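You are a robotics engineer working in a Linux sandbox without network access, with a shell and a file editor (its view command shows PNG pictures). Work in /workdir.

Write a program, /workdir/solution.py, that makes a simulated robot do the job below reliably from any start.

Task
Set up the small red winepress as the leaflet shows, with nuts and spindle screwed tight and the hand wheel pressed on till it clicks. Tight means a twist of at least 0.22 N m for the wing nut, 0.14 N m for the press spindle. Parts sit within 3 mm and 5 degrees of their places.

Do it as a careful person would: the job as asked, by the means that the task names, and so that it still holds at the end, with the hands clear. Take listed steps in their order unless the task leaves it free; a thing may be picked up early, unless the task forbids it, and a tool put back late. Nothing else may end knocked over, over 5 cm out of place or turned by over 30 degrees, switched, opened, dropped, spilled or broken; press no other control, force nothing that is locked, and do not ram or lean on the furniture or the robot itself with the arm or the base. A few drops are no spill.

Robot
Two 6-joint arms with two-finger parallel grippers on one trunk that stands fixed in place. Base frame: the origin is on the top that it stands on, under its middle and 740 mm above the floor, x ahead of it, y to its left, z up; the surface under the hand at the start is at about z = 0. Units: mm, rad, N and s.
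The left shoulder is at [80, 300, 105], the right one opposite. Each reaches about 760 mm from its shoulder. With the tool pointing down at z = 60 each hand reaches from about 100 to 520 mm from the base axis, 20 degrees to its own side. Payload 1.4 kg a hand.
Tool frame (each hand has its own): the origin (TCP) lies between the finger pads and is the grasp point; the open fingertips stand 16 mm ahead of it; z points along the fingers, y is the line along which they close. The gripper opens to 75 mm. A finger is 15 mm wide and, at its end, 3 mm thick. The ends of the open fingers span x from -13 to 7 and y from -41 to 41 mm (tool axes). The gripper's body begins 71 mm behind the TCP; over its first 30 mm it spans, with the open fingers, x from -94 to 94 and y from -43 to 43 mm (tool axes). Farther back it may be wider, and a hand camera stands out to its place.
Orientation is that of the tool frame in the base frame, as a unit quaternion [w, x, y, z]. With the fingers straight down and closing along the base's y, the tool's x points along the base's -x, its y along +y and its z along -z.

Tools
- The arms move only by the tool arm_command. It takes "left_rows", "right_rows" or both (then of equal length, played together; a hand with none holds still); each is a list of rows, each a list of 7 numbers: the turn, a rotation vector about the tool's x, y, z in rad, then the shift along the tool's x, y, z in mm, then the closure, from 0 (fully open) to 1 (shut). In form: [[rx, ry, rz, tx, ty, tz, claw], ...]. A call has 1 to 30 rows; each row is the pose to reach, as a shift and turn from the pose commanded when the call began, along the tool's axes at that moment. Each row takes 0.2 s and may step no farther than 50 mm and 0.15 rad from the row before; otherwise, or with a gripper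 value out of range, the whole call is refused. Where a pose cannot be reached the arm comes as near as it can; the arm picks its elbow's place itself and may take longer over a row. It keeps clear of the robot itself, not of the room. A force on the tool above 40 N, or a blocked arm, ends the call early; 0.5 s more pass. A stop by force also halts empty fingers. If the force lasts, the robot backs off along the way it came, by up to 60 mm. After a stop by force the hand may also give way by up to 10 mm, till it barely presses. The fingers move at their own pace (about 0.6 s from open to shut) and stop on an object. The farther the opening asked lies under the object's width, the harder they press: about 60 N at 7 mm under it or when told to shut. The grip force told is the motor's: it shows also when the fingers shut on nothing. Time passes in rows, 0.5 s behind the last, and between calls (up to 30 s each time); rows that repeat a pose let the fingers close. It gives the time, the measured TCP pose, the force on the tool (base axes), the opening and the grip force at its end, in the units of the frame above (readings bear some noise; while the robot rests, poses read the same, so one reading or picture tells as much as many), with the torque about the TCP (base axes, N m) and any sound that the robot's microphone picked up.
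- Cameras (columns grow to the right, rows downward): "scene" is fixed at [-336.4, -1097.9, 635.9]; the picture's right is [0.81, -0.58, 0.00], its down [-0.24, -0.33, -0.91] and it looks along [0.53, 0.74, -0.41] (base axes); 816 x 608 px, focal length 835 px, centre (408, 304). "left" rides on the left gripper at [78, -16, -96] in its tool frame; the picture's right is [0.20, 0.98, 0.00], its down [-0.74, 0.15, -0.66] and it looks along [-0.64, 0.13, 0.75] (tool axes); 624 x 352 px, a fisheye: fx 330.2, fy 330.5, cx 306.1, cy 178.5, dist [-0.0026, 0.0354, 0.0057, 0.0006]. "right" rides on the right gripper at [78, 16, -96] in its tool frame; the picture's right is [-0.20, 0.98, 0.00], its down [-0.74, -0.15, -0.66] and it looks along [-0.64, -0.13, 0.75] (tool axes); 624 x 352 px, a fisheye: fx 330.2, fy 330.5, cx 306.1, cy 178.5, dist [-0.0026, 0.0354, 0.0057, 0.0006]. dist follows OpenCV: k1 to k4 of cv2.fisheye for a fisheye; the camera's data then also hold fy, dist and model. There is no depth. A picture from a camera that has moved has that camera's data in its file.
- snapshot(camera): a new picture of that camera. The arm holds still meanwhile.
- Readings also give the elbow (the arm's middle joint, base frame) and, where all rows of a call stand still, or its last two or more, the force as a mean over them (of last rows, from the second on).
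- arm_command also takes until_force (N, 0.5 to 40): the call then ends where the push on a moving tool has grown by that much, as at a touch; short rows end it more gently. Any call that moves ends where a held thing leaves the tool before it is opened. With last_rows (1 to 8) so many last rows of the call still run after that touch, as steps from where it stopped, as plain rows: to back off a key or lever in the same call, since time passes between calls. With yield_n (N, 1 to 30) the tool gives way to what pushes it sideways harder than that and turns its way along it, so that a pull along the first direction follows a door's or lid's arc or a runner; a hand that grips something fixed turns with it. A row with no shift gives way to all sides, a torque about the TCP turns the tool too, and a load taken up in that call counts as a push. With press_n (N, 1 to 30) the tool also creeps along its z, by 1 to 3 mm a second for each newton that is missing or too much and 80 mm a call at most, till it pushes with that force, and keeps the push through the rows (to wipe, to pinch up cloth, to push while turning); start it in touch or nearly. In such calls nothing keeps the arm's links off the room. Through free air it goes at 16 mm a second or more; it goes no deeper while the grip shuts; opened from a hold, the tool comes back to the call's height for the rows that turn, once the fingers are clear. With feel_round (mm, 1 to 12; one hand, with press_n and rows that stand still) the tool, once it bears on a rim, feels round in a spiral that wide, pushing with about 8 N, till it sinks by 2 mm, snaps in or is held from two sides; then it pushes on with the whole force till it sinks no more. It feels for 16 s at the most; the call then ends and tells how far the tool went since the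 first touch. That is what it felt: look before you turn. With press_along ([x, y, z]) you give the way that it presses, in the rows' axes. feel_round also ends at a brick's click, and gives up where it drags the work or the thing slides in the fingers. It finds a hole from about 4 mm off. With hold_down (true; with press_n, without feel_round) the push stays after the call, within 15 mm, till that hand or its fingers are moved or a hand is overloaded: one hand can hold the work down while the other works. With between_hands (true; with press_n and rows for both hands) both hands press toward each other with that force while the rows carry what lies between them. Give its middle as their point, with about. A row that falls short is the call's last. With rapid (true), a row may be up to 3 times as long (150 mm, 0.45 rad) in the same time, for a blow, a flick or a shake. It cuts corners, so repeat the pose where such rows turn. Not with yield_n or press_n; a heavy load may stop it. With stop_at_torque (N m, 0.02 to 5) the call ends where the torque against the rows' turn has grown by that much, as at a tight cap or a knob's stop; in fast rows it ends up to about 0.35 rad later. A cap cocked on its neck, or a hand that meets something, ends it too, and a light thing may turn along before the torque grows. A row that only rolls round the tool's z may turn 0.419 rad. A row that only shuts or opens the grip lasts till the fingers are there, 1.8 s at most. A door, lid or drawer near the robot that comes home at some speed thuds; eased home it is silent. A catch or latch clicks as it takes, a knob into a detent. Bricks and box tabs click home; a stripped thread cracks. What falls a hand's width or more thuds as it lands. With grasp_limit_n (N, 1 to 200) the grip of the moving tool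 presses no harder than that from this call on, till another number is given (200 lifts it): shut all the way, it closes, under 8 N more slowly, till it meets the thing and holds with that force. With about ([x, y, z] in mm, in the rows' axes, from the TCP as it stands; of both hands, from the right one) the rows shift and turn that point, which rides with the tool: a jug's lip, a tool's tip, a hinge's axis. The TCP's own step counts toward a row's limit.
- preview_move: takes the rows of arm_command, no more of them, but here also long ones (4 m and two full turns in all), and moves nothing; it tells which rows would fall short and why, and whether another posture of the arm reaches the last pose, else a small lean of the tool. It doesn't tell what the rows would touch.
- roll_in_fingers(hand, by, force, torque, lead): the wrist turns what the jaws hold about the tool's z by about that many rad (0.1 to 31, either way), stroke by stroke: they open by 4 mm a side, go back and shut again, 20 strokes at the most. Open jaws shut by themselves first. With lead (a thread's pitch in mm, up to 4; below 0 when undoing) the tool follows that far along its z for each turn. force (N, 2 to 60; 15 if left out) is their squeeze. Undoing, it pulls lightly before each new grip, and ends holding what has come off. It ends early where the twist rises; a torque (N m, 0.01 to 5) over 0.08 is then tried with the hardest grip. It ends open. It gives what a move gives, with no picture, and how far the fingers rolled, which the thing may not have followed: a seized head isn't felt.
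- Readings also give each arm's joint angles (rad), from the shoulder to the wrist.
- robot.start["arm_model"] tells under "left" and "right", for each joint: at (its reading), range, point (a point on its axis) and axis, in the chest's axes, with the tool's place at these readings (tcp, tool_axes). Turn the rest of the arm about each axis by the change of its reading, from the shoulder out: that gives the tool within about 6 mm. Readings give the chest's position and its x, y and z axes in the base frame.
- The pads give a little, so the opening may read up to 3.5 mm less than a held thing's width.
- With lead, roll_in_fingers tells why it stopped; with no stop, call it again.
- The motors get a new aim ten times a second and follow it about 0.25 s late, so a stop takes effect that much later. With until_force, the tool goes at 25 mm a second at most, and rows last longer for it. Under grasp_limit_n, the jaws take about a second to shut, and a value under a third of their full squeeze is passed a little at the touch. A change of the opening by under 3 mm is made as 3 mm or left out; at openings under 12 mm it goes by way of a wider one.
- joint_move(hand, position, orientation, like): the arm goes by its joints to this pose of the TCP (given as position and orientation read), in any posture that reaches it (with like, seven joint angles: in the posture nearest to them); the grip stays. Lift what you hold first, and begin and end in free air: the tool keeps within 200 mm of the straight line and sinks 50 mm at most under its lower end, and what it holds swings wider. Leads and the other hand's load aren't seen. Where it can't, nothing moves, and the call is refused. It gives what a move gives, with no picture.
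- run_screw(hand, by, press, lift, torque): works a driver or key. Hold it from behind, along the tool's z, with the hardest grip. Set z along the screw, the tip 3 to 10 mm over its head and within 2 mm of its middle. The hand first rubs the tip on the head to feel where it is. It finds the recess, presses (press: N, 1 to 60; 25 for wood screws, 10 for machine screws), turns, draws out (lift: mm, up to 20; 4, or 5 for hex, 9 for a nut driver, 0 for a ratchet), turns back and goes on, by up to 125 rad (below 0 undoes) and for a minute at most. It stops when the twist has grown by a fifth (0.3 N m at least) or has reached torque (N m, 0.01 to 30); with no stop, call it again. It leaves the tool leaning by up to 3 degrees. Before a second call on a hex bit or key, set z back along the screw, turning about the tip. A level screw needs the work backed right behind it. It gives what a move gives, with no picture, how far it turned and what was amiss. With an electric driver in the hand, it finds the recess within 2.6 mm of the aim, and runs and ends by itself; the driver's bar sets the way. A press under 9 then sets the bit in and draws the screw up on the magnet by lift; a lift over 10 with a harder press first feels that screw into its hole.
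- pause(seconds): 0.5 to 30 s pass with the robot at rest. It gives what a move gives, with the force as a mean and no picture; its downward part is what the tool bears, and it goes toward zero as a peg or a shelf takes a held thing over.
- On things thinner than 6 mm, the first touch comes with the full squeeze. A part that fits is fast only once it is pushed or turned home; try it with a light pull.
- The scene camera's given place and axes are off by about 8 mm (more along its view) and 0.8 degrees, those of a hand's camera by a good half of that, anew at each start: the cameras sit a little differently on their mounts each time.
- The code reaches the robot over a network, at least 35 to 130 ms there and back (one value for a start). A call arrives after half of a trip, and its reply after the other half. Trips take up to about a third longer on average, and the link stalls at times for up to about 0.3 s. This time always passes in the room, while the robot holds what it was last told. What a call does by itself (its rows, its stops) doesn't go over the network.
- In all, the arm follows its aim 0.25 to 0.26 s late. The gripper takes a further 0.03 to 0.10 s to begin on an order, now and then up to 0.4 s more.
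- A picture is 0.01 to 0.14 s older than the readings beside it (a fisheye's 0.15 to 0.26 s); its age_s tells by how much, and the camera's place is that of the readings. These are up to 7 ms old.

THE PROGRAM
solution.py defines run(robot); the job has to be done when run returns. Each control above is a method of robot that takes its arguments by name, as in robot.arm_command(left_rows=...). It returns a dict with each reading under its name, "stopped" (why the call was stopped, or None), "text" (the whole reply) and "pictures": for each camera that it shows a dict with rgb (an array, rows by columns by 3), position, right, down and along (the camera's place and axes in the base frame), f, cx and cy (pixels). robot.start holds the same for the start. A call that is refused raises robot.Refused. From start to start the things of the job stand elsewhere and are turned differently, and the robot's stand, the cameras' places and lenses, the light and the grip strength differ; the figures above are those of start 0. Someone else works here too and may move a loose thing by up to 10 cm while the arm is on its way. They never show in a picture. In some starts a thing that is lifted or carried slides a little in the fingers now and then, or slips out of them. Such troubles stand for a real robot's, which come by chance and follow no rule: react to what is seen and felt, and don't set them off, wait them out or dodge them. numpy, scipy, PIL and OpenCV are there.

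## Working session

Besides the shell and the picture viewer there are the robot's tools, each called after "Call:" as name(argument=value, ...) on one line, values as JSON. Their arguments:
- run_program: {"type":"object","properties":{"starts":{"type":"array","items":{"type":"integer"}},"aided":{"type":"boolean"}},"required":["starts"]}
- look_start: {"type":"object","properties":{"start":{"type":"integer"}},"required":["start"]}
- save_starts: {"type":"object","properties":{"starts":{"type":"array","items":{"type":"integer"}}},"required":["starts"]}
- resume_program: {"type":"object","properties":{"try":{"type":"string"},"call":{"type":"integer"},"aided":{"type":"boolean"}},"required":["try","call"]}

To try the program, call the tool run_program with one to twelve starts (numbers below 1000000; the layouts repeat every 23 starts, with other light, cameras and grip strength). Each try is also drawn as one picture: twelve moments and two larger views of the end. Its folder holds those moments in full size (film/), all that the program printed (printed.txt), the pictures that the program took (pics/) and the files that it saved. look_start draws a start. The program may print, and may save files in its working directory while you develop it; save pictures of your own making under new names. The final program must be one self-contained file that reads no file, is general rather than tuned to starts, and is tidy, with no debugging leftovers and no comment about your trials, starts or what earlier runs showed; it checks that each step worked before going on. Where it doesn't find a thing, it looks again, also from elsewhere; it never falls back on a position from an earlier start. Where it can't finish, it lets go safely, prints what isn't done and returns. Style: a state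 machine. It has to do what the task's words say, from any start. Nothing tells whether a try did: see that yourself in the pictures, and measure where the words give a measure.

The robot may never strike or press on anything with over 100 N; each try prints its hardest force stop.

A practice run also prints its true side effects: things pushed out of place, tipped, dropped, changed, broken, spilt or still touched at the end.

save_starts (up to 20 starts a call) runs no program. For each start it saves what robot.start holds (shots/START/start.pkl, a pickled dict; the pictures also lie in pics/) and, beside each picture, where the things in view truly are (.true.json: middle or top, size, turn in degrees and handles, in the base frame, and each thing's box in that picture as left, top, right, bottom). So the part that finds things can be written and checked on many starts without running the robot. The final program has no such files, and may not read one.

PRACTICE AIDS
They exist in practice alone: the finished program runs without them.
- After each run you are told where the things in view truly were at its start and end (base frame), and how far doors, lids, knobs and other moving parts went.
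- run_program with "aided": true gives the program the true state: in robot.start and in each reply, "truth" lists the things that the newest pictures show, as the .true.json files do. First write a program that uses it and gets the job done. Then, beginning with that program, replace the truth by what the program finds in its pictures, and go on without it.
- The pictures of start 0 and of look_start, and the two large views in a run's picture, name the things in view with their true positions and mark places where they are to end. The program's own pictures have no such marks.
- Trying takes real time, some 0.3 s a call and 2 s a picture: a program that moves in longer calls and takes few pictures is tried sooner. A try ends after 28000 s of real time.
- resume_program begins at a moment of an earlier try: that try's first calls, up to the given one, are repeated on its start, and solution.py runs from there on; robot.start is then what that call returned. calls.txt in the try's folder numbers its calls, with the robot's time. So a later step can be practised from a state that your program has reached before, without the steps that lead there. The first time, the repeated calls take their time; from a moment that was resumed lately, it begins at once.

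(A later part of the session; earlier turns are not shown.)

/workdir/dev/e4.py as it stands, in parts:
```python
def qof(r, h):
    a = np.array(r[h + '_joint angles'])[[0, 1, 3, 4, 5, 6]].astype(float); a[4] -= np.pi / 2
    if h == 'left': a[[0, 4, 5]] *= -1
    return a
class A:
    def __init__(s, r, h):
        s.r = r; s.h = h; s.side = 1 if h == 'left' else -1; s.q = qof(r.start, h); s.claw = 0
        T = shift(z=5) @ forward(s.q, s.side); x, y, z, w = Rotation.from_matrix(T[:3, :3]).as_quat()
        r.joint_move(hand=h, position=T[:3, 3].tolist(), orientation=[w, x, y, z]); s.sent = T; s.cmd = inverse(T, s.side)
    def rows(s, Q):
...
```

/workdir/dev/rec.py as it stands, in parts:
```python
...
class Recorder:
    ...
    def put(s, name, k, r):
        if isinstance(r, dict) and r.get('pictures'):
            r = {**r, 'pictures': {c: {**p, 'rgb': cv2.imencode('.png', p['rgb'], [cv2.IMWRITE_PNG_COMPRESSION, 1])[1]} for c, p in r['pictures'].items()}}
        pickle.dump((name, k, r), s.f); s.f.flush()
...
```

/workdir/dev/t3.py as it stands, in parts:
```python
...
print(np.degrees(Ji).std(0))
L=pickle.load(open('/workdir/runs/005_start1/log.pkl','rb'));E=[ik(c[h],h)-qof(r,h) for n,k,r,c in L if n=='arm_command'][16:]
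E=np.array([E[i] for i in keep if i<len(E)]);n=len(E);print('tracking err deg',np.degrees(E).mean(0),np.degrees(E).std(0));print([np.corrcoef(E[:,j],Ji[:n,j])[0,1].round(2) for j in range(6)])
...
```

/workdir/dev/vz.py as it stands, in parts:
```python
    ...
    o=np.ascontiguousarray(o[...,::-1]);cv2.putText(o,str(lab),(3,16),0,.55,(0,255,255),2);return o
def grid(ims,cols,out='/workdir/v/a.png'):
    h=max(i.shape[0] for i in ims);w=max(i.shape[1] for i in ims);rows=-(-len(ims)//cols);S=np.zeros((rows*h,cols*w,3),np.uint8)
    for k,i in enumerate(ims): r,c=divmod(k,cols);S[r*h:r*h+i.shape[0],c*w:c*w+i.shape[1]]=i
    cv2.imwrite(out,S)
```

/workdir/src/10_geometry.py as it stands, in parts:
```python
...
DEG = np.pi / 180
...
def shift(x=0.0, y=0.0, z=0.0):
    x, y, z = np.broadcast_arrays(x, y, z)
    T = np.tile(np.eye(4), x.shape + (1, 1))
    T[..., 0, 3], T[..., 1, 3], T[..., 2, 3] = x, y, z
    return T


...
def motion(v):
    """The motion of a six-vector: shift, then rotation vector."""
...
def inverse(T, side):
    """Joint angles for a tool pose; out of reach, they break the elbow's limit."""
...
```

Call:
run_program(starts=[0,2,6,13,21], aided=true)

```text
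start 0: the program ran to its end; ended at 214 s after 96 calls; force stops 0; side effects: none; picture: runs/007_start0/film.png
truly, at the start (base frame, mm): juice beaker middle [502.0, -65.0, 20.0], turned -106.0 degrees; stave ring middle [523.0, 207.0, 11.0], turned -166.0 degrees; oak stave middle [295.0, 288.0, 51.0], turned -77.0 degrees; oak stave middle [305.0, 247.0, 51.0], turned -77.0 degrees; oak stave middle [315.0, 205.0, 51.0], turned -77.0 degrees; oak stave middle [324.0, 163.0, 51.0], turned -77.0 degrees; oak stave middle [352.0, 301.0, 51.0], turned -77.0 degrees; oak stave middle [362.0, 260.0, 51.0], turned -77.0 degrees; oak stave middle [371.0, 218.0, 51.0], turned -77.0 degrees; oak stave middle [381.0, 176.0, 51.0], turned -77.0 degrees; basket hoop middle [518.0, 374.0, 9.0], turned -144.0 degrees; pomace parcel middle [224.0, -451.0, 18.0], turned 164.0 degrees; oak plunger middle [394.0, -291.0, 33.0], turned -97.0 degrees; press yoke middle [390.0, 43.0, 7.0], turned -171.0 degrees; wing nut middle [575.0, -464.0, 9.0], turned 2.0 degrees; wing nut middle [475.0, -278.0, 9.0], turned -94.0 degrees
truly, at the end (base frame, mm): juice beaker middle [502.0, -65.0, 20.0], turned -106.0 degrees; stave ring middle [523.0, 207.0, 11.0], turned -166.0 degrees; oak stave middle [295.0, 288.0, 51.0], turned -77.0 degrees; oak stave middle [305.0, 247.0, 51.0], turned -77.0 degrees; oak stave middle [315.0, 205.0, 51.0], turned -77.0 degrees; oak stave middle [324.0, 163.0, 51.0], turned -77.0 degrees; oak stave middle [352.0, 301.0, 51.0], turned -77.0 degrees; oak stave middle [362.0, 260.0, 51.0], turned -77.0 degrees; oak stave middle [371.0, 218.0, 51.0], turned -77.0 degrees; oak stave middle [381.0, 176.0, 51.0], turned -77.0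 degrees; basket hoop middle [518.0, 374.0, 9.0], turned -144.0 degrees; pomace parcel middle [224.0, -451.0, 18.0], turned 164.0 degrees; oak plunger middle [394.0, -291.0, 33.0], turned -97.0 degrees; press yoke middle [390.0, 43.0, 7.0], turned -171.0 degrees; wing nut middle [575.0, -464.0, 9.0], turned 2.0 degrees; wing nut middle [475.0, -278.0, 9.0], turned -94.0 degrees
fast [ 0.14  0.09 -0.28  0.17  0.09  0.04] [-0.15  0.75  0.63]
fast [-0.06  0.23  0.46 -0.1  -0.04 -0.1 ] [ 0.47 -0.26 -4.03]
fast [ 0.2   0.31 -0.   -0.08  0.21  0.08] [ 1.05  1.15 -1.84]
fast [-0.07 -0.05  0.38 -0.08 -0.17 -0.06] [-0.43 -0.18 -1.64]
fast [-0.12  0.01  0.16 -0.09 -0.12 -0.14] [ 0.29 -0.53 -0.82]
fast [ 0.07  0.18  0.13 -0.16  0.14  0.05] [ 0.93  0.36 -1.57]
slow [-0.05 -0.2  -0.15  0.18 -0.   -0.02] [-0.89 -0.64  1.78]
slow [-0.11  0.37 -0.25  0.36 -0.19 -0.01] [ 0.13 -0.18 -1.73]
slow [-0.06  0.21  0.62 -0.33 -0.01 -0.01] [ 0.94 -0.1  -4.33]
slow [-0.13  0.06  0.02  0.   -0.14 -0.27] [ 0.26 -0.62 -0.56]
slow [-0.19  0.6  -0.68  0.34  0.07 -0.16] [ 1.86 -1.12 -0.68]
slow [ 0.02  0.21 -0.27  0.23  0.1  -0.04] [ 0.18 -0.14 -0.3 ]
creep [-0.12  0.42  0.03  0.31 -0.28 -0.04] [ 0.01 -0.02 -3.56]
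creep [-0.06  0.23  0.41 -0.08 -0.21 -0.01] [ 0.14  0.26 -3.73]
creep [-0.03  0.42  1.    0.12 -0.29 -0.1 ] [-1.15  0.3  -8.42]
creep [-0.19  0.32  0.21  0.04 -0.41 -0.27] [ 0.46 -0.19 -3.43]
creep [ 0.04  0.33  0.68  0.06 -0.01 -0.22] [-0.07  0.18 -6.23]
creep [-0.21  0.2   0.72 -0.08 -0.34 -0.2 ] [ 0.04 -0.64 -5.3 ]
hold [-0.21  0.2   0.72 -0.08 -0.34 -0.2 ] [ 0.04 -0.64 -5.3 ]
tiny [ 0.02  0.2   0.95 -0.08 -0.23  0.03] [-0.65  0.63 -6.59]
tiny [ 0.02  0.26  0.95  0.03 -0.23  0.03] [-0.91  0.55 -7.19]
tiny [ 0.02  0.26  0.95  0.03 -0.23  0.03] [-0.91  0.55 -7.19]
tiny [ 0.19  0.26  0.95  0.03 -0.11  0.21] [-1.16  1.5  -7.18]
tiny [0.42 0.66 0.95 0.26 0.18 0.21] [ -1.07   2.31 -10.22]
tiny [0.59 0.66 0.95 0.26 0.29 0.32] [ -1.32   3.22 -10.21]
tiny [0.59 0.66 0.95 0.26 0.29 0.32] [ -1.32   3.22 -10.21]
tiny [0.59 0.66 0.95 0.26 0.29 0.32] [ -1.32   3.22 -10.21]
tiny [0.59 0.66 1.35 0.26 0.29 0.32] [ -1.93   3.03 -12.49]
tiny [0.59 0.77 1.35 0.44 0.29 0.32] [ -2.24   2.93 -13.56]
tiny [0.59 0.77 1.35 0.55 0.29 0.32] [ -2.66   2.8  -13.77]
tiny [0.7  0.89 1.35 0.67 0.29 0.32] [ -2.99   3.52 -14.73]

start 2: the program ran to its end; ended at 207 s after 96 calls; force stops 0; side effects: none; picture: runs/007_start2/film.png
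truly, at the start (base frame, mm): juice beaker middle [490.0, 313.0, 20.0], turned -6.0 degrees; stave ring middle [395.0, 537.0, 11.0], turned -90.0 degrees; oak stave middle [214.0, 676.0, 51.0], turned -93.0 degrees; oak stave middle [211.0, 633.0, 51.0], turned -93.0 degrees; oak stave middle [209.0, 590.0, 51.0], turned -93.0 degrees; oak stave middle [207.0, 547.0, 51.0], turned -93.0 degrees; oak stave middle [272.0, 673.0, 51.0], turned -93.0 degrees; oak stave middle [269.0, 630.0, 51.0], turned -93.0 degrees; oak stave middle [267.0, 587.0, 51.0], turned -93.0 degrees; oak stave middle [265.0, 544.0, 51.0], turned -93.0 degrees; basket hoop middle [632.0, 621.0, 9.0], turned 3.0 degrees; pomace parcel middle [579.0, -34.0, 18.0], turned 17.0 degrees; oak plunger middle [493.0, 121.0, 33.0], turned 167.0 degrees; press yoke middle [354.0, 420.0, 7.0], turned 16.0 degrees; wing nut middle [478.0, -177.0, 9.0], turned -36.0 degrees; wing nut middle [258.0, 33.0, 9.0], turned -124.0 degrees
truly, at the end (base frame, mm): juice beaker middle [490.0, 313.0, 20.0], turned -6.0 degrees; stave ring middle [395.0, 537.0, 11.0], turned -90.0 degrees; oak stave middle [214.0, 676.0, 51.0], turned -93.0 degrees; oak stave middle [211.0, 633.0, 51.0], turned -93.0 degrees; oak stave middle [209.0, 590.0, 51.0], turned -93.0 degrees; oak stave middle [207.0, 547.0, 51.0], turned -93.0 degrees; oak stave middle [272.0, 673.0, 51.0], turned -93.0 degrees; oak stave middle [269.0, 630.0, 51.0], turned -93.0 degrees; oak stave middle [267.0, 587.0, 51.0], turned -93.0 degrees; oak stave middle [265.0, 544.0, 51.0], turned -93.0 degrees; basket hoop middle [632.0, 621.0, 9.0], turned 3.0 degrees; pomace parcel middle [579.0, -34.0, 18.0], turned 17.0 degrees; oak plunger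 middle [493.0, 121.0, 33.0], turned 167.0 degrees; press yoke middle [354.0, 420.0, 7.0], turned 16.0 degrees; wing nut middle [478.0, -177.0, 9.0], turned -36.0 degrees; wing nut middle [258.0, 33.0, 9.0], turned -124.0 degrees
fast [ 0.09  0.09 -0.28  0.34 -0.03 -0.07] [-0.75  0.41  0.3 ]
fast [-0.   -0.17  0.06  0.13 -0.04 -0.1 ] [-1.06 -0.35  0.51]
fast [-0.14 -0.09  0.68 -0.31 -0.13  0.08] [ 0.1  -0.55 -2.67]
fast [-0.19 -0.28  0.2  -0.08  0.12 -0.06] [-0.33 -1.85  0.82]
fast [-0.35  0.12 -0.24  0.14 -0.23 -0.02] [ 0.7  -1.64  0.24]
fast [ 0.07 -0.22  0.53 -0.16 -0.2  -0.06] [-1.05  0.74 -1.25]
slow [ 0.18 -0.2   0.65 -0.22  0.23  0.1 ] [-0.87  0.37 -1.92]
slow [-0.22  0.25 -0.19  0.25 -0.08 -0.13] [ 0.48 -1.35 -1.07]
slow [ 0.06 -0.25  0.22  0.18  0.05  0.11] [-1.75 -0.27  0.07]
slow [-0.13  0.46 -0.44  0.18  0.14  0.01] [ 1.64 -0.87 -0.91]
slow [-0.02  0.19  0.13  0.22  0.07  0.12] [-0.38 -0.34 -2.38]
slow [ 0.08 -0.2   0.59 -0.11 -0.01  0.08] [-1.23  0.25 -1.86]
creep [-0.12  0.36  0.43 -0.03 -0.06 -0.04] [ 0.68 -0.5  -4.8 ]
creep [-0.23  0.34  0.53 -0.02 -0.09 -0.01] [ 0.46 -1.26 -5.23]
creep [-0.14  0.42  0.48 -0.22 -0.06  0.01] [ 1.41 -0.4  -5.01]
creep [-0.19  0.32  0.44 -0.07 -0.01 -0.15] [ 0.82 -1.21 -4.47]
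creep [-0.07  0.38  0.85 -0.11  0.27  0.01] [ 0.93 -1.04 -7.2 ]
creep [-0.1   0.37  0.55 -0.08  0.    0.21] [ 0.81 -0.31 -5.4 ]
hold [-0.1   0.37  0.55 -0.08  0.    0.21] [ 0.81 -0.31 -5.4 ]
tiny [-0.1   0.37  0.55 -0.08  0.    0.21] [ 0.81 -0.31 -5.4 ]
tiny [0.07 0.77 0.55 0.32 0.06 0.21] [ 0.23  0.58 -8.81]
tiny [0.07 0.77 0.55 0.32 0.06 0.21] [ 0.23  0.58 -8.81]
tiny [0.19 0.77 0.83 0.32 0.06 0.21] [ -0.42   1.21 -10.44]
tiny [0.19 0.77 0.83 0.32 0.06 0.21] [ -0.42   1.21 -10.44]
tiny [0.42 0.77 0.95 0.32 0.46 0.43] [ -0.73   1.73 -11.05]
tiny [0.42 0.77 0.95 0.32 0.46 0.43] [ -0.73   1.73 -11.05]
tiny [0.42 0.77 1.52 0.32 0.46 0.43] [ -1.61   1.45 -14.3 ]
tiny [0.42 0.77 1.64 0.32 0.4  0.32] [ -1.83   1.47 -14.96]
tiny [0.42 0.77 1.64 0.32 0.46 0.43] [ -1.79   1.39 -14.95]
tiny [0.47 0.89 1.86 0.32 0.69 0.72] [ -1.78   1.34 -16.96]
tiny [0.47 0.89 1.86 0.32 0.69 0.72] [ -1.78   1.34 -16.96]

start 6: the program ran to its end; ended at 208 s after 96 calls; force stops 0; side effects: none; picture: runs/007_start6/film.png
truly, at the start (base frame, mm): juice beaker middle [478.0, -249.0, 20.0], turned 90.0 degrees; stave ring middle [562.0, 134.0, 11.0], turned -96.0 degrees; oak stave middle [225.0, 268.0, 51.0], turned -91.0 degrees; oak stave middle [225.0, 225.0, 51.0], turned -91.0 degrees; oak stave middle [224.0, 182.0, 51.0], turned -91.0 degrees; oak stave middle [224.0, 139.0, 51.0], turned -91.0 degrees; oak stave middle [283.0, 267.0, 51.0], turned -91.0 degrees; oak stave middle [283.0, 224.0, 51.0], turned -91.0 degrees; oak stave middle [282.0, 181.0, 51.0], turned -91.0 degrees; oak stave middle [282.0, 138.0, 51.0], turned -91.0 degrees; basket hoop middle [410.0, 184.0, 9.0], turned 179.0 degrees; pomace parcel middle [164.0, -254.0, 18.0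], turned 5.0 degrees; oak plunger middle [413.0, -365.0, 33.0], turned -80.0 degrees; press yoke middle [313.0, 44.0, 7.0], turned -180.0 degrees; wing nut middle [121.0, -400.0, 9.0], turned -130.0 degrees; wing nut middle [255.0, -535.0, 9.0], turned 85.0 degrees
truly, at the end (base frame, mm): juice beaker middle [478.0, -249.0, 20.0], turned 90.0 degrees; stave ring middle [562.0, 134.0, 11.0], turned -96.0 degrees; oak stave middle [225.0, 268.0, 51.0], turned -91.0 degrees; oak stave middle [225.0, 225.0, 51.0], turned -91.0 degrees; oak stave middle [283.0, 267.0, 51.0], turned -91.0 degrees; oak stave middle [283.0, 224.0, 51.0], turned -91.0 degrees; oak stave middle [282.0, 181.0, 51.0], turned -91.0 degrees; oak stave middle [282.0, 138.0, 51.0], turned -91.0 degrees; basket hoop middle [410.0, 184.0, 9.0], turned 179.0 degrees; pomace parcel middle [164.0, -254.0, 18.0], turned 5.0 degrees; oak plunger middle [413.0, -365.0, 33.0], turned -80.0 degrees; press yoke middle [313.0, 44.0, 7.0], turned -180.0 degrees; wing nut middle [121.0, -400.0, 9.0], turned -130.0 degrees; wing nut middle [255.0, -535.0, 9.0], turned 85.0 degrees; press spindle middle [302.0, -386.0, 12.0], turned 172.0 degrees; hand wheel middle [590.0, -440.0, 7.0], turned -44.0 degrees
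fast [-0.14  0.09 -0.22 -0.06 -0.03 -0.19] [ 1.09 -0.76  0.72]
fast [-0.18  0.06  0.46 -0.1  -0.1  -0.1 ] [ 0.18 -1.03 -2.88]
fast [-0.14 -0.09  1.26 -0.36 -0.13 -0.1 ] [-0.43 -0.82 -5.85]
fast [ 0.16 -0.05  0.38 -0.19  0.12  0.06] [-0.23  0.75 -1.41]
fast [ 0.4   0.01  0.16 -0.15  0.11  0.21] [-0.43  2.61 -0.67]
fast [-0.1   0.07  0.7  -0.16  0.03 -0.18] [ 0.01 -0.96 -4.05]
slow [ 0.06 -0.02  0.76 -0.45  0.11  0.21] [ 0.4   0.37 -3.26]
slow [ 0.06  0.25  0.04 -0.04 -0.08 -0.01] [ 0.59  0.89 -1.83]
slow [-0.17  0.04  0.22 -0.22 -0.01 -0.12] [ 0.95 -1.05 -1.12]
slow [-0.01  0.46 -0.26  0.18 -0.14  0.01] [ 0.96  0.62 -1.88]
slow [-0.19  0.31  0.36  0.22 -0.1  -0.16] [-0.2  -1.21 -4.44]
slow [ 0.02 -0.08  0.19 -0.11  0.1  -0.04] [-0.06 -0.22 -0.33]
creep [0.05 0.42 0.66 0.08 0.12 0.07] [-0.15  0.04 -6.67]
creep [-0.23  0.23  0.41 -0.31  0.02 -0.18] [ 1.52 -1.42 -3.3 ]
creep [-0.03  0.14  1.   -0.39  0.05  0.13] [ 0.31 -0.15 -5.69]
creep [-0.47  0.43  0.55  0.04 -0.24 -0.15] [ 0.89 -2.61 -6.12]
creep [-0.18  0.33  0.79 -0.34 -0.19 -0.22] [ 1.52 -0.49 -6.07]
creep [ 0.02  0.77  0.55  0.03  0.29 -0.08] [ 1.58 -0.34 -8.26]
hold [ 0.02  0.77  0.55  0.03  0.29 -0.08] [ 1.58 -0.34 -8.26]
tiny [0.07 0.77 0.55 0.03 0.29 0.03] [ 1.46  0.13 -8.25]
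tiny [0.19 0.77 0.66 0.03 0.29 0.15] [ 1.06  0.92 -8.9 ]
tiny [0.19 0.66 0.95 0.03 0.29 0.15] [ 0.31  0.69 -9.78]
tiny [0.19 0.66 1.23 0.03 0.29 0.21] [ -0.12   0.6  -11.41]
tiny [0.19 0.66 1.35 0.03 0.29 0.21] [ -0.29   0.55 -12.06]
tiny [0.19 0.66 1.86 0.03 0.29 0.21] [ -1.09   0.3  -14.99]
tiny [0.3  0.77 1.64 0.32 0.46 0.43] [ -1.57   0.64 -14.95]
tiny [0.3  0.77 1.86 0.32 0.58 0.43] [ -1.84   0.21 -16.23]
tiny [0.42 0.77 1.86 0.44 0.58 0.43] [ -2.48   0.83 -16.44]
tiny [0.42 0.77 1.86 0.32 0.58 0.43] [ -2.06   0.96 -16.23]
tiny [0.47 0.77 1.86 0.44 0.58 0.43] [ -2.59   1.21 -16.44]
tiny [0.47 0.77 1.86 0.32 0.58 0.43] [ -2.17   1.34 -16.23]

start 13: the program ran to its end; ended at 214 s after 96 calls; force stops 1, the hardest at 40 N; side effects: none; picture: runs/007_start13/film.png
truly, at the start (base frame, mm): juice beaker middle [250.0, 25.0, 20.0], turned -101.0 degrees; stave ring middle [549.0, 546.0, 11.0], turned -79.0 degrees; oak stave middle [307.0, 569.0, 51.0], turned -93.0 degrees; oak stave middle [305.0, 526.0, 51.0], turned -93.0 degrees; oak stave middle [303.0, 483.0, 51.0], turned -93.0 degrees; oak stave middle [300.0, 440.0, 51.0], turned -93.0 degrees; oak stave middle [365.0, 566.0, 51.0], turned -93.0 degrees; oak stave middle [363.0, 523.0, 51.0], turned -93.0 degrees; oak stave middle [360.0, 480.0, 51.0], turned -93.0 degrees; oak stave middle [358.0, 437.0, 51.0], turned -93.0 degrees; basket hoop middle [645.0, 704.0, 9.0], turned -71.0 degrees; pomace parcel middle [490.0, 188.0, 18.0], turned 61.0 degrees; oak plunger middle [475.0, 17.0, 33.0], turned -94.0 degrees; press yoke middle [150.0, 422.0, 7.0], turned 81.0 degrees; wing nut middle [490.0, -157.0, 9.0], turned 118.0 degrees; wing nut middle [155.0, -95.0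, 9.0], turned -90.0 degrees
truly, at the end (base frame, mm): juice beaker middle [250.0, 25.0, 20.0], turned -101.0 degrees; stave ring middle [549.0, 546.0, 11.0], turned -79.0 degrees; oak stave middle [307.0, 569.0, 51.0], turned -93.0 degrees; oak stave middle [305.0, 526.0, 51.0], turned -93.0 degrees; oak stave middle [303.0, 483.0, 51.0], turned -93.0 degrees; oak stave middle [300.0, 440.0, 51.0], turned -93.0 degrees; oak stave middle [365.0, 566.0, 51.0], turned -93.0 degrees; oak stave middle [363.0, 523.0, 51.0], turned -93.0 degrees; oak stave middle [360.0, 480.0, 51.0], turned -93.0 degrees; oak stave middle [358.0, 437.0, 51.0], turned -93.0 degrees; basket hoop middle [645.0, 704.0, 9.0], turned -71.0 degrees; pomace parcel middle [490.0, 188.0, 18.0], turned 61.0 degrees; oak plunger middle [475.0, 17.0, 33.0], turned -94.0 degrees; press yoke middle [150.0, 422.0, 7.0], turned 81.0 degrees; wing nut middle [490.0, -157.0, 9.0], turned 118.0 degrees; wing nut middle [155.0, -95.0, 9.0], turned -90.0 degrees
_command stopped in row 3 (left hand): the force on the tool passed its limit at 40 N (the readings are from after the stop); the commanded pose is now the measured one
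fast [ 23.69  -4.6   35.31 -23.04   2.49   2.74] [ -83.48  129.35 -136.84]
fast [ 23.54  -4.35  35.64 -23.65   2.36   2.59] [ -86.75  132.61 -139.91]
fast [ 23.75  -5.54  36.55 -23.4    3.02   2.48] [ -75.92  135.63 -137.69]
fast [ 23.42  -4.17  35.21 -23.28   2.35   2.63] [ -83.21  127.72 -137.56]
fast [ 23.49  -5.09  36.09 -23.47   2.52   2.61] [ -84.53  130.82 -137.96]
fast [ 23.67  -5.03  35.82 -23.37   2.55   2.63] [ -78.21  131.94 -136.2 ]
slow [ 23.44  -4.32  35.31 -23.25   2.41   2.73] [ -80.31  126.9  -137.68]
slow [ 23.38  -4.28  35.16 -23.13   2.21   2.68] [ -85.24  129.25 -137.85]
slow [ 23.43  -3.97  35.11 -23.31   2.06   2.8 ] [ -89.79  129.93 -139.81]
slow [ 23.59  -4.64  35.55 -23.43   2.61   2.71] [ -79.86  130.15 -136.99]
slow [ 23.7   -4.33  35.25 -23.04   2.59   2.65] [ -79.87  129.79 -138.88]
slow [ 23.4   -3.75  34.8  -23.32   2.22   2.54] [ -88.77  131.55 -140.01]
creep [ 23.54  -3.07  34.47 -22.49   2.52   2.88] [ -85.66  128.15 -143.59]
creep [ 23.38  -3.27  34.91 -23.8    2.2    2.51] [ -83.38  133.09 -141.94]
creep [ 23.58  -3.59  35.2  -23.31   2.63   2.82] [ -79.45  129.53 -141.37]
creep [ 23.42  -3.47  35.62 -23.28   2.51   2.54] [ -83.62  132.13 -145.48]
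creep [ 23.54  -4.71  36.37 -23.43   2.79   2.53] [ -79.3   134.17 -142.31]
creep [ 23.39  -4.04  35.21 -23.17   2.41   2.55] [ -79.59  131.37 -140.81]
hold [ 23.39  -4.04  35.21 -23.17   2.41   2.55] [ -79.59  131.37 -140.81]
tiny [ 23.51  -4.04  35.21 -23.17   2.41   2.55] [ -80.08  131.98 -140.81]
tiny [ 23.91  -3.93  35.33 -23.06   2.87   2.84] [ -81.66  132.69 -142.31]
tiny [ 23.91  -3.64  35.21 -22.83   2.87   2.84] [ -81.88  132.51 -143.79]
tiny [ 24.02  -3.75  35.33 -22.94   2.87   2.96] [ -82.45  133.14 -143.57]
tiny [ 24.02  -3.75  35.33 -22.94   2.87   2.96] [ -82.45  133.14 -143.57]
tiny [ 24.02  -3.35  35.33 -22.77   2.98   3.13] [ -82.63  132.71 -146.34]
tiny [ 24.02  -3.35  35.33 -22.77   2.87   3.13] [ -82.84  132.97 -146.36]
tiny [ 24.02  -3.35  35.33 -22.77   2.87   3.13] [ -82.84  132.97 -146.36]
tiny [ 24.08  -2.95  35.33 -22.54   2.87   3.24] [ -83.65  132.88 -149.22]
tiny [ 24.08  -2.95  35.33 -22.54   2.87   3.24] [ -83.65  132.88 -149.22]
tiny [ 24.08  -2.95  35.33 -22.54   2.87   3.24] [ -83.65  132.88 -149.22]
tiny [ 24.08  -2.95  35.33 -22.54   2.87   3.24] [ -83.65  132.88 -149.22]

start 21: the program ran to its end; ended at 210 s after 96 calls; force stops 1, the hardest at 40 N; side effects: none; picture: runs/007_start21/film.png
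truly, at the start (base frame, mm): juice beaker middle [498.0, -231.0, 20.0], turned 143.0 degrees; stave ring middle [136.0, -51.0, 11.0], turned 178.0 degrees; oak stave middle [255.0, 282.0, 51.0], turned -92.0 degrees; oak stave middle [253.0, 239.0, 51.0], turned -92.0 degrees; oak stave middle [252.0, 197.0, 51.0], turned -92.0 degrees; oak stave middle [250.0, 154.0, 51.0], turned -92.0 degrees; oak stave middle [313.0, 280.0, 51.0], turned -92.0 degrees; oak stave middle [311.0, 237.0, 51.0], turned -92.0 degrees; oak stave middle [310.0, 194.0, 51.0], turned -92.0 degrees; oak stave middle [308.0, 151.0, 51.0], turned -92.0 degrees; basket hoop middle [555.0, 162.0, 9.0], turned -123.0 degrees; pomace parcel middle [174.0, -362.0, 18.0], turned -114.0 degrees; oak plunger middle [369.0, -359.0, 33.0], turned -126.0 degrees; press yoke middle [412.0, 12.0, 7.0], turned -170.0 degrees; wing nut middle [468.0, -562.0, 9.0], turned -7.0 degrees; wing nut middle [209.0, -458.0, 9.0], turned -30.0 degrees
truly, at the end (base frame, mm): juice beaker middle [498.0, -231.0, 20.0], turned 143.0 degrees; stave ring middle [136.0, -51.0, 11.0], turned 178.0 degrees; oak stave middle [255.0, 282.0, 51.0], turned -92.0 degrees; oak stave middle [253.0, 239.0, 51.0], turned -92.0 degrees; oak stave middle [252.0, 197.0, 51.0], turned -92.0 degrees; oak stave middle [250.0, 154.0, 51.0], turned -92.0 degrees; oak stave middle [313.0, 280.0, 51.0], turned -92.0 degrees; oak stave middle [311.0, 237.0, 51.0], turned -92.0 degrees; oak stave middle [310.0, 194.0, 51.0], turned -92.0 degrees; oak stave middle [308.0, 151.0, 51.0], turned -92.0 degrees; basket hoop middle [555.0, 162.0, 9.0], turned -123.0 degrees; pomace parcel middle [174.0, -362.0, 18.0], turned -114.0 degrees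; oak plunger middle [369.0, -359.0, 33.0], turned -126.0 degrees; press yoke middle [412.0, 12.0, 7.0], turned -170.0 degrees; wing nut middle [468.0, -562.0, 9.0], turned -7.0 degrees; wing nut middle [209.0, -458.0, 9.0], turned -30.0 degrees
STOPPED 33 arm_command stopped in row 10 (right hand): the force on the tool passed its limit at 40 N (the readings are from after the stop); the commanded pose is now the measured one
fast [ 0.09 -0.02  0.13  0.57 -0.2   0.1 ] [-2.66  0.47 -1.62]
fast [-0.    0.23  0.35  0.53 -0.33  0.07] [-2.03  0.34 -4.61]
fast [-0.03 -0.09  0.34  0.09 -0.3   0.19] [-1.22  0.54 -1.54]
fast [-0.07  0.07  0.38  0.21 -0.4   0.11] [-1.39  0.34 -2.88]
fast [-0.    0.12  0.16  0.31 -0.12  0.21] [-1.07  0.14 -2.37]
fast [-0.05 -0.05  0.41  0.35 -0.37  0.05] [-2.21  0.2  -2.7 ]
slow [-0.05 -0.02  0.02  0.35 -0.17  0.1 ] [-1.45 -0.2  -0.56]
slow [ 0.06 -0.04  0.56  0.25 -0.08  0.1 ] [-2.03  0.09 -3.35]
slow [ 0.06 -0.19  0.22  0.35 -0.12  0.11] [-2.37  0.04 -0.65]
slow [-0.01  0.18  0.02  0.58 -0.26  0.19] [-1.88  0.3  -2.31]
slow [ 0.1   0.08 -0.27  0.57 -0.22  0.12] [-1.8   0.92 -0.07]
slow [ 0.08  0.03  0.42  0.12 -0.07  0.13] [-1.22  0.48 -2.87]
creep [-0.06  0.36  0.66  0.31 -0.46  0.19] [-1.41  0.63 -6.75]
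creep [ 0.06  0.23  0.82  0.21 -0.09  0.1 ] [-1.75  0.26 -6.45]
creep [-0.03  0.19  0.88  0.12 -0.46  0.3 ] [-1.69  0.98 -6.3 ]
creep [ 0.16  0.03  0.95  0.1  -0.24  0.14] [-2.25  1.31 -5.78]
creep [-0.07  0.21  0.96  0.06 -0.42  0.3 ] [-0.9   0.71 -7.14]
creep [-0.1   0.2   0.72  0.32 -0.4   0.15] [-1.7   0.1  -6.07]
hold [-0.1   0.2   0.72  0.32 -0.4   0.15] [-1.7   0.1  -6.07]
tiny [ 0.02  0.2   0.72  0.32 -0.34  0.21] [-1.88  0.74 -6.06]
tiny [ 0.02  0.2   1.06  0.32 -0.34  0.21] [-2.38  0.58 -8.02]
tiny [ 0.07  0.2   1.06  0.32 -0.23  0.43] [-2.41  0.82 -8.  ]
tiny [ 0.07  0.54  1.06  0.44 -0.23  0.43] [ -1.85   0.99 -10.47]
tiny [ 0.3   0.54  1.06  0.44 -0.23  0.43] [ -2.3    2.5  -10.47]
tiny [ 0.3   0.54  1.23  0.55 -0.23  0.72] [ -3.     2.51 -11.64]
tiny [ 0.42  0.54  1.46  0.44 -0.11  0.72] [ -3.06   2.96 -12.72]
tiny [ 0.42  0.54  1.46  0.44 -0.11  0.72] [ -3.06   2.96 -12.72]
tiny [0.47 1.29 1.06 1.35 0.18 0.84] [ -3.64   2.41 -16.96]
tiny [0.47 1.29 1.06 1.35 0.18 0.84] [ -3.64   2.41 -16.96]
tiny [0.59 1.29 1.06 1.35 0.18 0.84] [ -3.87   3.16 -16.96]
tiny [0.59 1.29 1.35 1.35 0.18 0.95] [ -4.34   3.11 -18.56]
```

```bash
cd /workdir && cat > dev/load.py <<'E'
import glob, pickle, sys, time
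for _f in sorted(glob.glob('/workdir/src/*.py')): exec(compile(open(_f).read(), _f, 'exec'))
np.set_printoptions(precision=2, suppress=True, linewidth=200)
def readlog(run):
    run = glob.glob(f'/workdir/runs/{run}*')[0] if not run.startswith('/') else run
    with open(run + '/log.pkl', 'rb') as f:
        while True:
            try: n, k, r = pickle.load(f)
            except Exception: return
            if isinstance(r, dict):
                for p in (r.get('pictures') or {}).values(): p['rgb'] = cv2.imdecode(p['rgb'], 1)
            yield n, k, r
def crop(im, cx, cy, w, h, z, lab='', gain=1.0):
    M = np.float32([[z, 0, -(cx - w / 2) * z + (z - 1) / 2], [0, z, -(cy - h / 2) * z + (z - 1) / 2]])
    o = cv2.warpAffine(im, M, (int(w * z), int(h * z)), flags=cv2.INTER_CUBIC)
    if gain != 1: o = (255 * (o / 255.) ** (1 / gain)).astype(np.uint8)
    o = np.ascontiguousarray(o[..., ::-1]); cv2.putText(o, str(lab), (3, 16), 0, .55, (0, 255, 255), 2); return o
def grid(ims, cols, out='/workdir/v/a.png', scale=1):
    h = max(i.shape[0] for i in ims); w = max(i.shape[1] for i in ims); rows = -(-len(ims) // cols); S = np.zeros((rows * h, cols * w, 3), np.uint8)
    for k, i in enumerate(ims): r, c = divmod(k, cols); S[r * h:r * h + i.shape[0], c * w:c * w + i.shape[1]] = i
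    cv2.imwrite(out, S if scale == 1 else cv2.resize(S, None, fx=scale, fy=scale, interpolation=cv2.INTER_AREA))
E
python3 - <<'E'
exec(open('/workdir/dev/load.py').read())
for run in ('007_start13','007_start21'):
    for i,(n,k,r) in enumerate(readlog(run)):
        if r.get('stopped'): print(run,i,r['text'][:900],len(list(k.values())[0]))
E
ls runs/007_start13 runs/007_start13/film; sed -n 1,40p runs/007_start13/calls.txt | cut -c1-150 | tail -22
```

```text
007_start13 15 t: 25.2
left_position: [426.8, 204.8, 193.3]
left_orientation: [0.056, 0.716, -0.618, 0.318]
left_force: [0.7, 0.0, 0.0]
left_ft_torque: [0.05, -0.04, -0.04]
left_opening: 14.7
left_grip_force: 0.0
left_joint angles: [-0.07, -0.002, 0.0, 1.812, 0.913, 1.049, 1.763]
left_elbow: [79.1, 301.0, 369.0]
right_position: [242.4, -487.9, 314.1]
right_orientation: [0.329, 0.364, 0.86, -0.142]
right_force: [-0.2, -0.2, -0.5]
right_ft_torque: [-0.01, 0.0, -0.01]
right_opening: 74.9
right_grip_force: 0.0
right_joint angles: [-0.796, -0.298, 0.0, 1.398, 1.309, 1.58, 0.002]
right_elbow: [20.1, -259.0, 357.0]
left joints allow a turn about the tool's z of: [4.014, -0.175]
chest position: [-0.0, 0.0, 105.1]
chest axes: [[1.0, -0.0001, 0.0], [0.0001, 1.0, 0.0], [0.0, 0.0, 1.0]]
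stops so far: 1, the hardest at 40 N
stopped in row 3 (left hand): the force on the tool passed its limit at 40 N (the readings a 8
007_start21 33 t: 57.4
left_position: [170.1, 395.8, 221.9]
left_orientation: [0.201, -0.334, 0.917, 0.08]
left_force: [-0.2, -0.3, -0.4]
left_ft_torque: [0.02, -0.04, 0.01]
left_opening: 59.3
left_grip_force: 0.0
left_joint angles: [-0.703, -0.599, 0.0, 1.843, 1.461, 1.58, -0.007]
left_elbow: [-38.0, 216.8, 323.0]
right_position: [382.6, -198.2, 210.6]
right_orientation: [-0.2, 0.737, 0.551, 0.336]
right_force: [-0.6, 0.9, -0.5]
right_ft_torque: [0.01, 0.0, -0.01]
right_opening: 15.2
right_grip_force: 0.0
right_joint angles: [-0.141, -0.07, 0.0, 1.888, 1.072, 0.799, 1.82]
right_elbow: [62.2, -300.0, 368.1]
right joints allow a turn about the tool's z of: [0.175, -4.014]
chest position: [0.2, 0.1, 104.9]
chest axes: [[1.0, 0.0, 0.0], [0.0, 1.0, 0.0], [0.0, 0.0, 1.0]]
stops so far: 1, the hardest at 40 N
stopped in row 10 (right hand): the force on the tool passed its limit at 40 N (the readings are fro 12
runs/007_start13:
calls.txt
film
film.png
log.pkl
pics
printed.txt
solution.py

runs/007_start13/film:
00_0s.png
01_16s.png
02_35s.png
03_50s.png
04_70s.png
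05_83s.png
06_106s.png
07_121s.png
08_144s.png
09_161s.png
10_196s.png
11_214s.png
19 34.6 s arm_command
20 34.8 s snapshot
21 37.2 s arm_command
22 37.3 s snapshot
23 40.0 s arm_command
24 40.1 s snapshot
25 44.8 s arm_command
26 44.9 s snapshot
27 50.2 s arm_command
28 50.3 s snapshot
29 52.5 s arm_command
30 52.7 s snapshot
31 54.9 s arm_command
32 55.1 s snapshot
33 58.1 s arm_command
34 58.2 s snapshot
35 60.5 s arm_command
36 60.7 s snapshot
37 64.9 s arm_command
38 65.0 s snapshot
39 69.9 s arm_command
40 70.0 s snapshot
```

View /workdir/runs/007_start13/film.png

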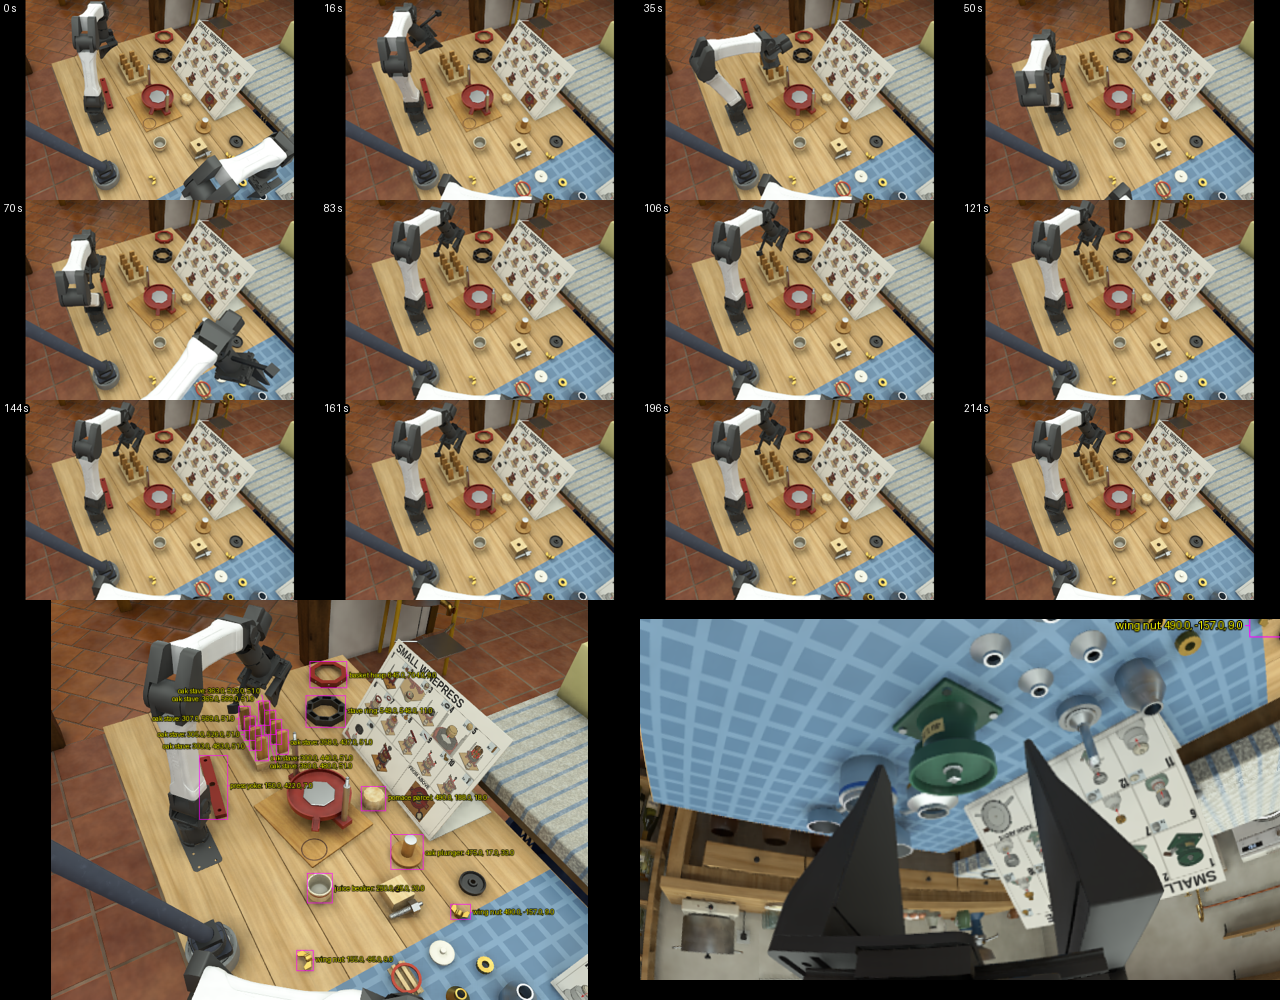

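```bash
cd /workdir && python3 - <<'E'
exec(open('/workdir/dev/load.py').read());exec(open('/workdir/dev/e4.py').read())
for run,h,top in (('007_start13','left',16),('007_start21','right',35),('007_start0','right',48)):
    side=1 if h=='left' else -1;print(run)
    for i,(n,k,r) in enumerate(readlog(run)):
        if i>top: break
        if n=='joint_move' and k['hand']==h:
            w,x,y,z=k['orientation'];T=shift(*k['position']);T[:3,:3]=Rotation.from_quat([x,y,z,w]).as_matrix()
        if h+'_rows' in k:
            v=np.array(k[h+'_rows'][-1]);T=T@motion(np.r_[v[3:6],v[:3]])
            print(i,inverse(T,side),(qof(r,h)-inverse(T,side))/DEG,r['text'].split('1.0]]')[-1][:330].replace('\n','|'))
E
```

```text
007_start13
3 [1.27 0.49 0.58 1.92 0.43 1.23] [ -6.82  -8.22  35.17 -23.08 -14.4   -5.66] 
4 [ 0.8 -0.3  1.4  1.3 -0.  -0. ] [ -9.22   0.4   21.08 -10.2  -12.79  -1.38] 
7 [ 1.3  -0.15  1.5   1.4   0.7  -1.9 ] [ -8.48  -2.29  17.93 -14.09 -15.83  -3.15] 
9 [ 1.1   0.2   1.35  1.3   0.95 -1.85] [ -2.92   1.43  18.45 -12.89 -13.3   -0.69] 
11 [ 1.05 -0.35  1.85  1.4   0.95 -1.85] [ -5.56   1.43  16.62 -14.61 -13.13  -4.53] 
13 [ 0.05 -0.1   1.55  1.25  0.8  -1.8 ] [  4.76   4.35  18.91 -19.54  -9.52   1.03] 
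15 [-0.35  0.1   1.25  1.3   0.45 -1.8 ] [ 24.06  -5.84  32.2  -22.17   4.11   2.12] |stops so far: 1, the hardest at 40 N|stopped in row 3 (left hand): the force on the tool passed its limit at 40 N (the readings are from after the stop); the commanded pose is now the measured one
007_start21
5 [-1.11  0.03  1.14  1.76 -0.39 -1.07] [  7.17  -2.11  20.81 -13.87  12.12   5.87] 
6 [-0.8 -0.3  1.4  1.3 -0.   0. ] [ 7.45 -0.11 17.59 -7.96 10.38  0.52] 
27 [-1.3  -0.15  1.5   1.4  -0.7   1.9 ] [  6.76  -2.12  15.07 -11.29  13.53   2.23] 
29 [-1.1   0.2   1.35  1.3  -0.95  1.85] [  2.12   0.52  15.93 -10.37  11.36   0.11] 
31 [-1.05 -0.35  1.85  1.4  -0.95  1.85] [  4.18   0.63  13.58 -11.4   11.13   3.21] 
33 [-0.05 -0.1   1.55  1.25 -0.8   1.8 ] [ -5.21   1.72  19.37 -10.2    1.62   1.15] |stops so far: 1, the hardest at 40 N|stopped in row 10 (right hand): the force on the tool passed its limit at 40 N (the readings are from after the stop); the commanded pose is now the measured one
35 [ 0.35  0.1   1.25  1.3  -0.45  1.8 ] [ -6.76   0.34  23.49 -12.09  -2.8    1.55] |stops so far: 1, the hardest at 40 N
007_start0
5 [ 0.01  0.21  0.97  1.53 -0.01  0.01] [ 0.16  0.88  0.58 -0.6   0.01  0.1 ] 
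6 [-0.8 -0.3  1.4  1.3  0.   0. ] [-0.57  0.57 -0.92  1.03 -0.39 -0.52] 
27 [-1.3  -0.15  1.5   1.4  -0.7   1.9 ] [ 0.06 -0.52 -0.06 -0.4   0.53 -0.34] 
29 [-1.1   0.2   1.35  1.3  -0.95  1.85] [-0.4  -0.74  1.38  0.23  0.53  0.29] 
31 [-1.05 -0.35  1.85  1.4  -0.95  1.85] [-0.46  1.03 -1.32  0.06  0.36 -0.29] 
33 [-0.05 -0.1   1.55  1.25 -0.8   1.8 ] [-0.06 -0.17  0.11  0.46 -0.56  0.74] 
35 [ 0.35  0.1   1.25  1.3  -0.45  1.8 ] [-0.46 -0.23  0.69 -0.97 -0.79  0.34] 
37 [ 0.2  -0.4   1.6   1.45 -0.   -0.  ] [ 0.11  0.74 -0.69 -0.57 -0.68  0.52] 
39 [ 0.35 -0.2   1.55  1.45  0.8  -1.85] [-0.57 -0.34  0.8   0.   -0.62  0.4 ] 
41 [-0.25 -0.1   1.65  1.3   0.85 -1.8 ] [ 0.23 -0.46 -0.52  0.4  -0.62 -1.09] 
43 [-0.7  -0.5   1.75  1.45  0.9  -1.8 ] [ 0.29  0.06 -0.17 -0.69 -0.45  0.06] 
45 [-0.7  -0.6   1.85  1.45 -0.   -0.  ] [-0.29  0.17 -0.4   0.11  0.41 -0.8 ] 
```

```bash
cd /workdir && python3 - <<'E'
exec(open('/workdir/dev/load.py').read());exec(open('/workdir/dev/e4.py').read())
for i,(n,k,r) in enumerate(readlog('007_start13')):
    if i==3: print(r['text'][-420:],{k:v for k,v in r.items() if k not in('text',) and not k.startswith(('left_','right_','truth'))});break
for s in range(23):
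    r=pickle.load(open(f'/workdir/shots/{s}/start.pkl','rb'));print(s,np.array(r['left_position']).round(),qof(r,'left'),np.array(r['right_position']).round(),qof(r,'right'))
m=r['arm_model']['left'];print(m if not isinstance(m,dict) else [(j['range']) for j in m['joints']])
E
```

```text
ght_orientation: [-0.011, 0.001, 1.0, 0.004]
right_force: [-1.1, 0.1, -0.2]
right_ft_torque: [0.03, -0.04, -0.03]
right_opening: 74.9
right_grip_force: 0.0
right_joint angles: [0.009, 0.456, 0.0, 1.272, 1.436, 1.56, 0.01]
right_elbow: [195.9, -299.0, 341.9]
left joints allow a turn about the tool's z of: [0.873, -0.175]
chest position: [-0.0, 0.0, 105.1]
chest axes: [[1.0, 0.0, 0.0], [0.0, 1.0, 0.0], [0.0, 0.0, 1.0]] {'stopped': None, 't': 3.2, 'left hand out of reach, approached as far as the arm can': 'row 4 (row 4: joint 4 at its end (1 is at the shoulder); short by 8.0 mm and 0.017 rad)', "left joints allow a turn about the tool's z of": [0.873, -0.175], 'chest position': [-0.0, 0.0, 105.1], 'chest axes': [[1.0, 0.0, 0.0], [0.0, 1.0, 0.0], [0.0, 0.0, 1.0]], 'pictures': {}}
0 [398. 294. 116.] [-0.01  0.43  1.33  1.38  0.01 -0.01] [ 399. -294.  121.] [ 0.01  0.46  1.28  1.42 -0.01  0.01]
1 [190. 631. 105.] [ 1.08  0.38  1.46  1.29 -0.01  1.08] [ 399. -295.  133.] [ 0.01  0.41  1.28  1.42 -0.01  0.01]
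2 [399. 298. 111.] [ 0.    0.45  1.33  1.38  0.02 -0.01] [ 398. -295.  121.] [ 0.01  0.45  1.29  1.43 -0.01  0.01]
3 [399. 295. 122.] [-0.01  0.44  1.3   1.41  0.01 -0.01] [ 399. -294.  106.] [ 0.01  0.43  1.37  1.34 -0.01  0.01]
4 [398. 295. 116.] [-0.01  0.44  1.33  1.39  0.01 -0.01] [ 399. -293.  121.] [ 0.01  0.46  1.28  1.42 -0.02  0.01]
5 [397. 294. 117.] [-0.01  0.44  1.32  1.39  0.01 -0.01] [ 399. -295.  122.] [ 0.01  0.45  1.29  1.42 -0.01  0.01]
6 [398. 294. 118.] [-0.01  0.44  1.32  1.39  0.01 -0.01] [ 398. -299.  123.] [-0.    0.45  1.28  1.43 -0.01 -0.  ]
7 [397. 294. 117.] [-0.01  0.44  1.32  1.39  0.01 -0.01] [ 397. -295.  122.] [ 0.01  0.45  1.28  1.43 -0.01  0.01]
8 [397. 295. 116.] [-0.01  0.44  1.33  1.39  0.01 -0.01] [ 399. -295.  121.] [ 0.01  0.46  1.28  1.42 -0.01  0.01]
9 [400. 295. 117.] [-0.01  0.44  1.32  1.38  0.01 -0.01] [ 399. -295.  121.] [ 0.01  0.46  1.28  1.42 -0.01  0.01]
10 [398. 294. 117.] [-0.01  0.44  1.32  1.39  0.01 -0.01] [ 398. -295.  122.] [ 0.01  0.45  1.28  1.43 -0.01  0.02]
11 [397. 295. 117.] [-0.01  0.44  1.32  1.39  0.01 -0.01] [ 399. -300.  122.] [-0.    0.45  1.29  1.42 -0.    0.01]
12 [399. 295. 104.] [-0.01  0.44  1.37  1.34  0.01 -0.01] [ 395. -294.  124.] [ 0.01  0.45  1.28  1.44 -0.01  0.01]
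13 [193. 628. 112.] [ 1.07  0.38  1.42  1.33 -0.    1.07] [ 398. -295.  121.] [ 0.01  0.46  1.28  1.42 -0.01  0.01]
14 [398. 299. 116.] [-0.01  0.44  1.33  1.38 -0.01 -0.01] [ 398. -298.  121.] [0.01 0.46 1.28 1.43 0.01 0.01]
15 [188. 629. 113.] [ 1.08  0.38  1.42  1.33 -0.01  1.07] [ 400. -295.  120.] [ 0.01  0.45  1.29  1.41 -0.01  0.01]
16 [398. 295. 116.] [-0.01  0.44  1.33  1.38  0.01 -0.01] [ 399. -295.  121.] [ 0.01  0.45  1.29  1.42 -0.01  0.01]
17 [397. 295. 129.] [-0.01  0.44  1.27  1.45  0.02  0.01] [ 398. -295.  124.] [ 0.01  0.44  1.29  1.42 -0.01  0.01]
18 [398. 295. 129.] [-0.01  0.44  1.27  1.44  0.01 -0.01] [ 398. -295.  124.] [ 0.01  0.44  1.29  1.42 -0.01  0.01]
19 [396. 295. 126.] [-0.01  0.44  1.28  1.43  0.01 -0.01] [ 396. -296.  127.] [ 0.01  0.46  1.25  1.46 -0.01  0.01]
20 [399. 294. 107.] [-0.01  0.43  1.36  1.34  0.01 -0.01] [ 401. -295.  120.] [ 0.01  0.45  1.29  1.41 -0.01  0.01]
21 [399. 295. 117.] [-0.01  0.44  1.32  1.39  0.01 -0.01] [ 200. -522.  123.] [-0.87  0.07  1.77  1.31  0.01 -0.87]
22 [397. 295. 116.] [-0.01  0.44  1.33  1.39  0.01 -0.01] [ 398. -295.  121.] [ 0.01  0.45  1.29  1.42 -0.01  0.01]Traceback (most recent call last):
  File "<stdin>", line 6, in <module>
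KeyError: 'joints'
```

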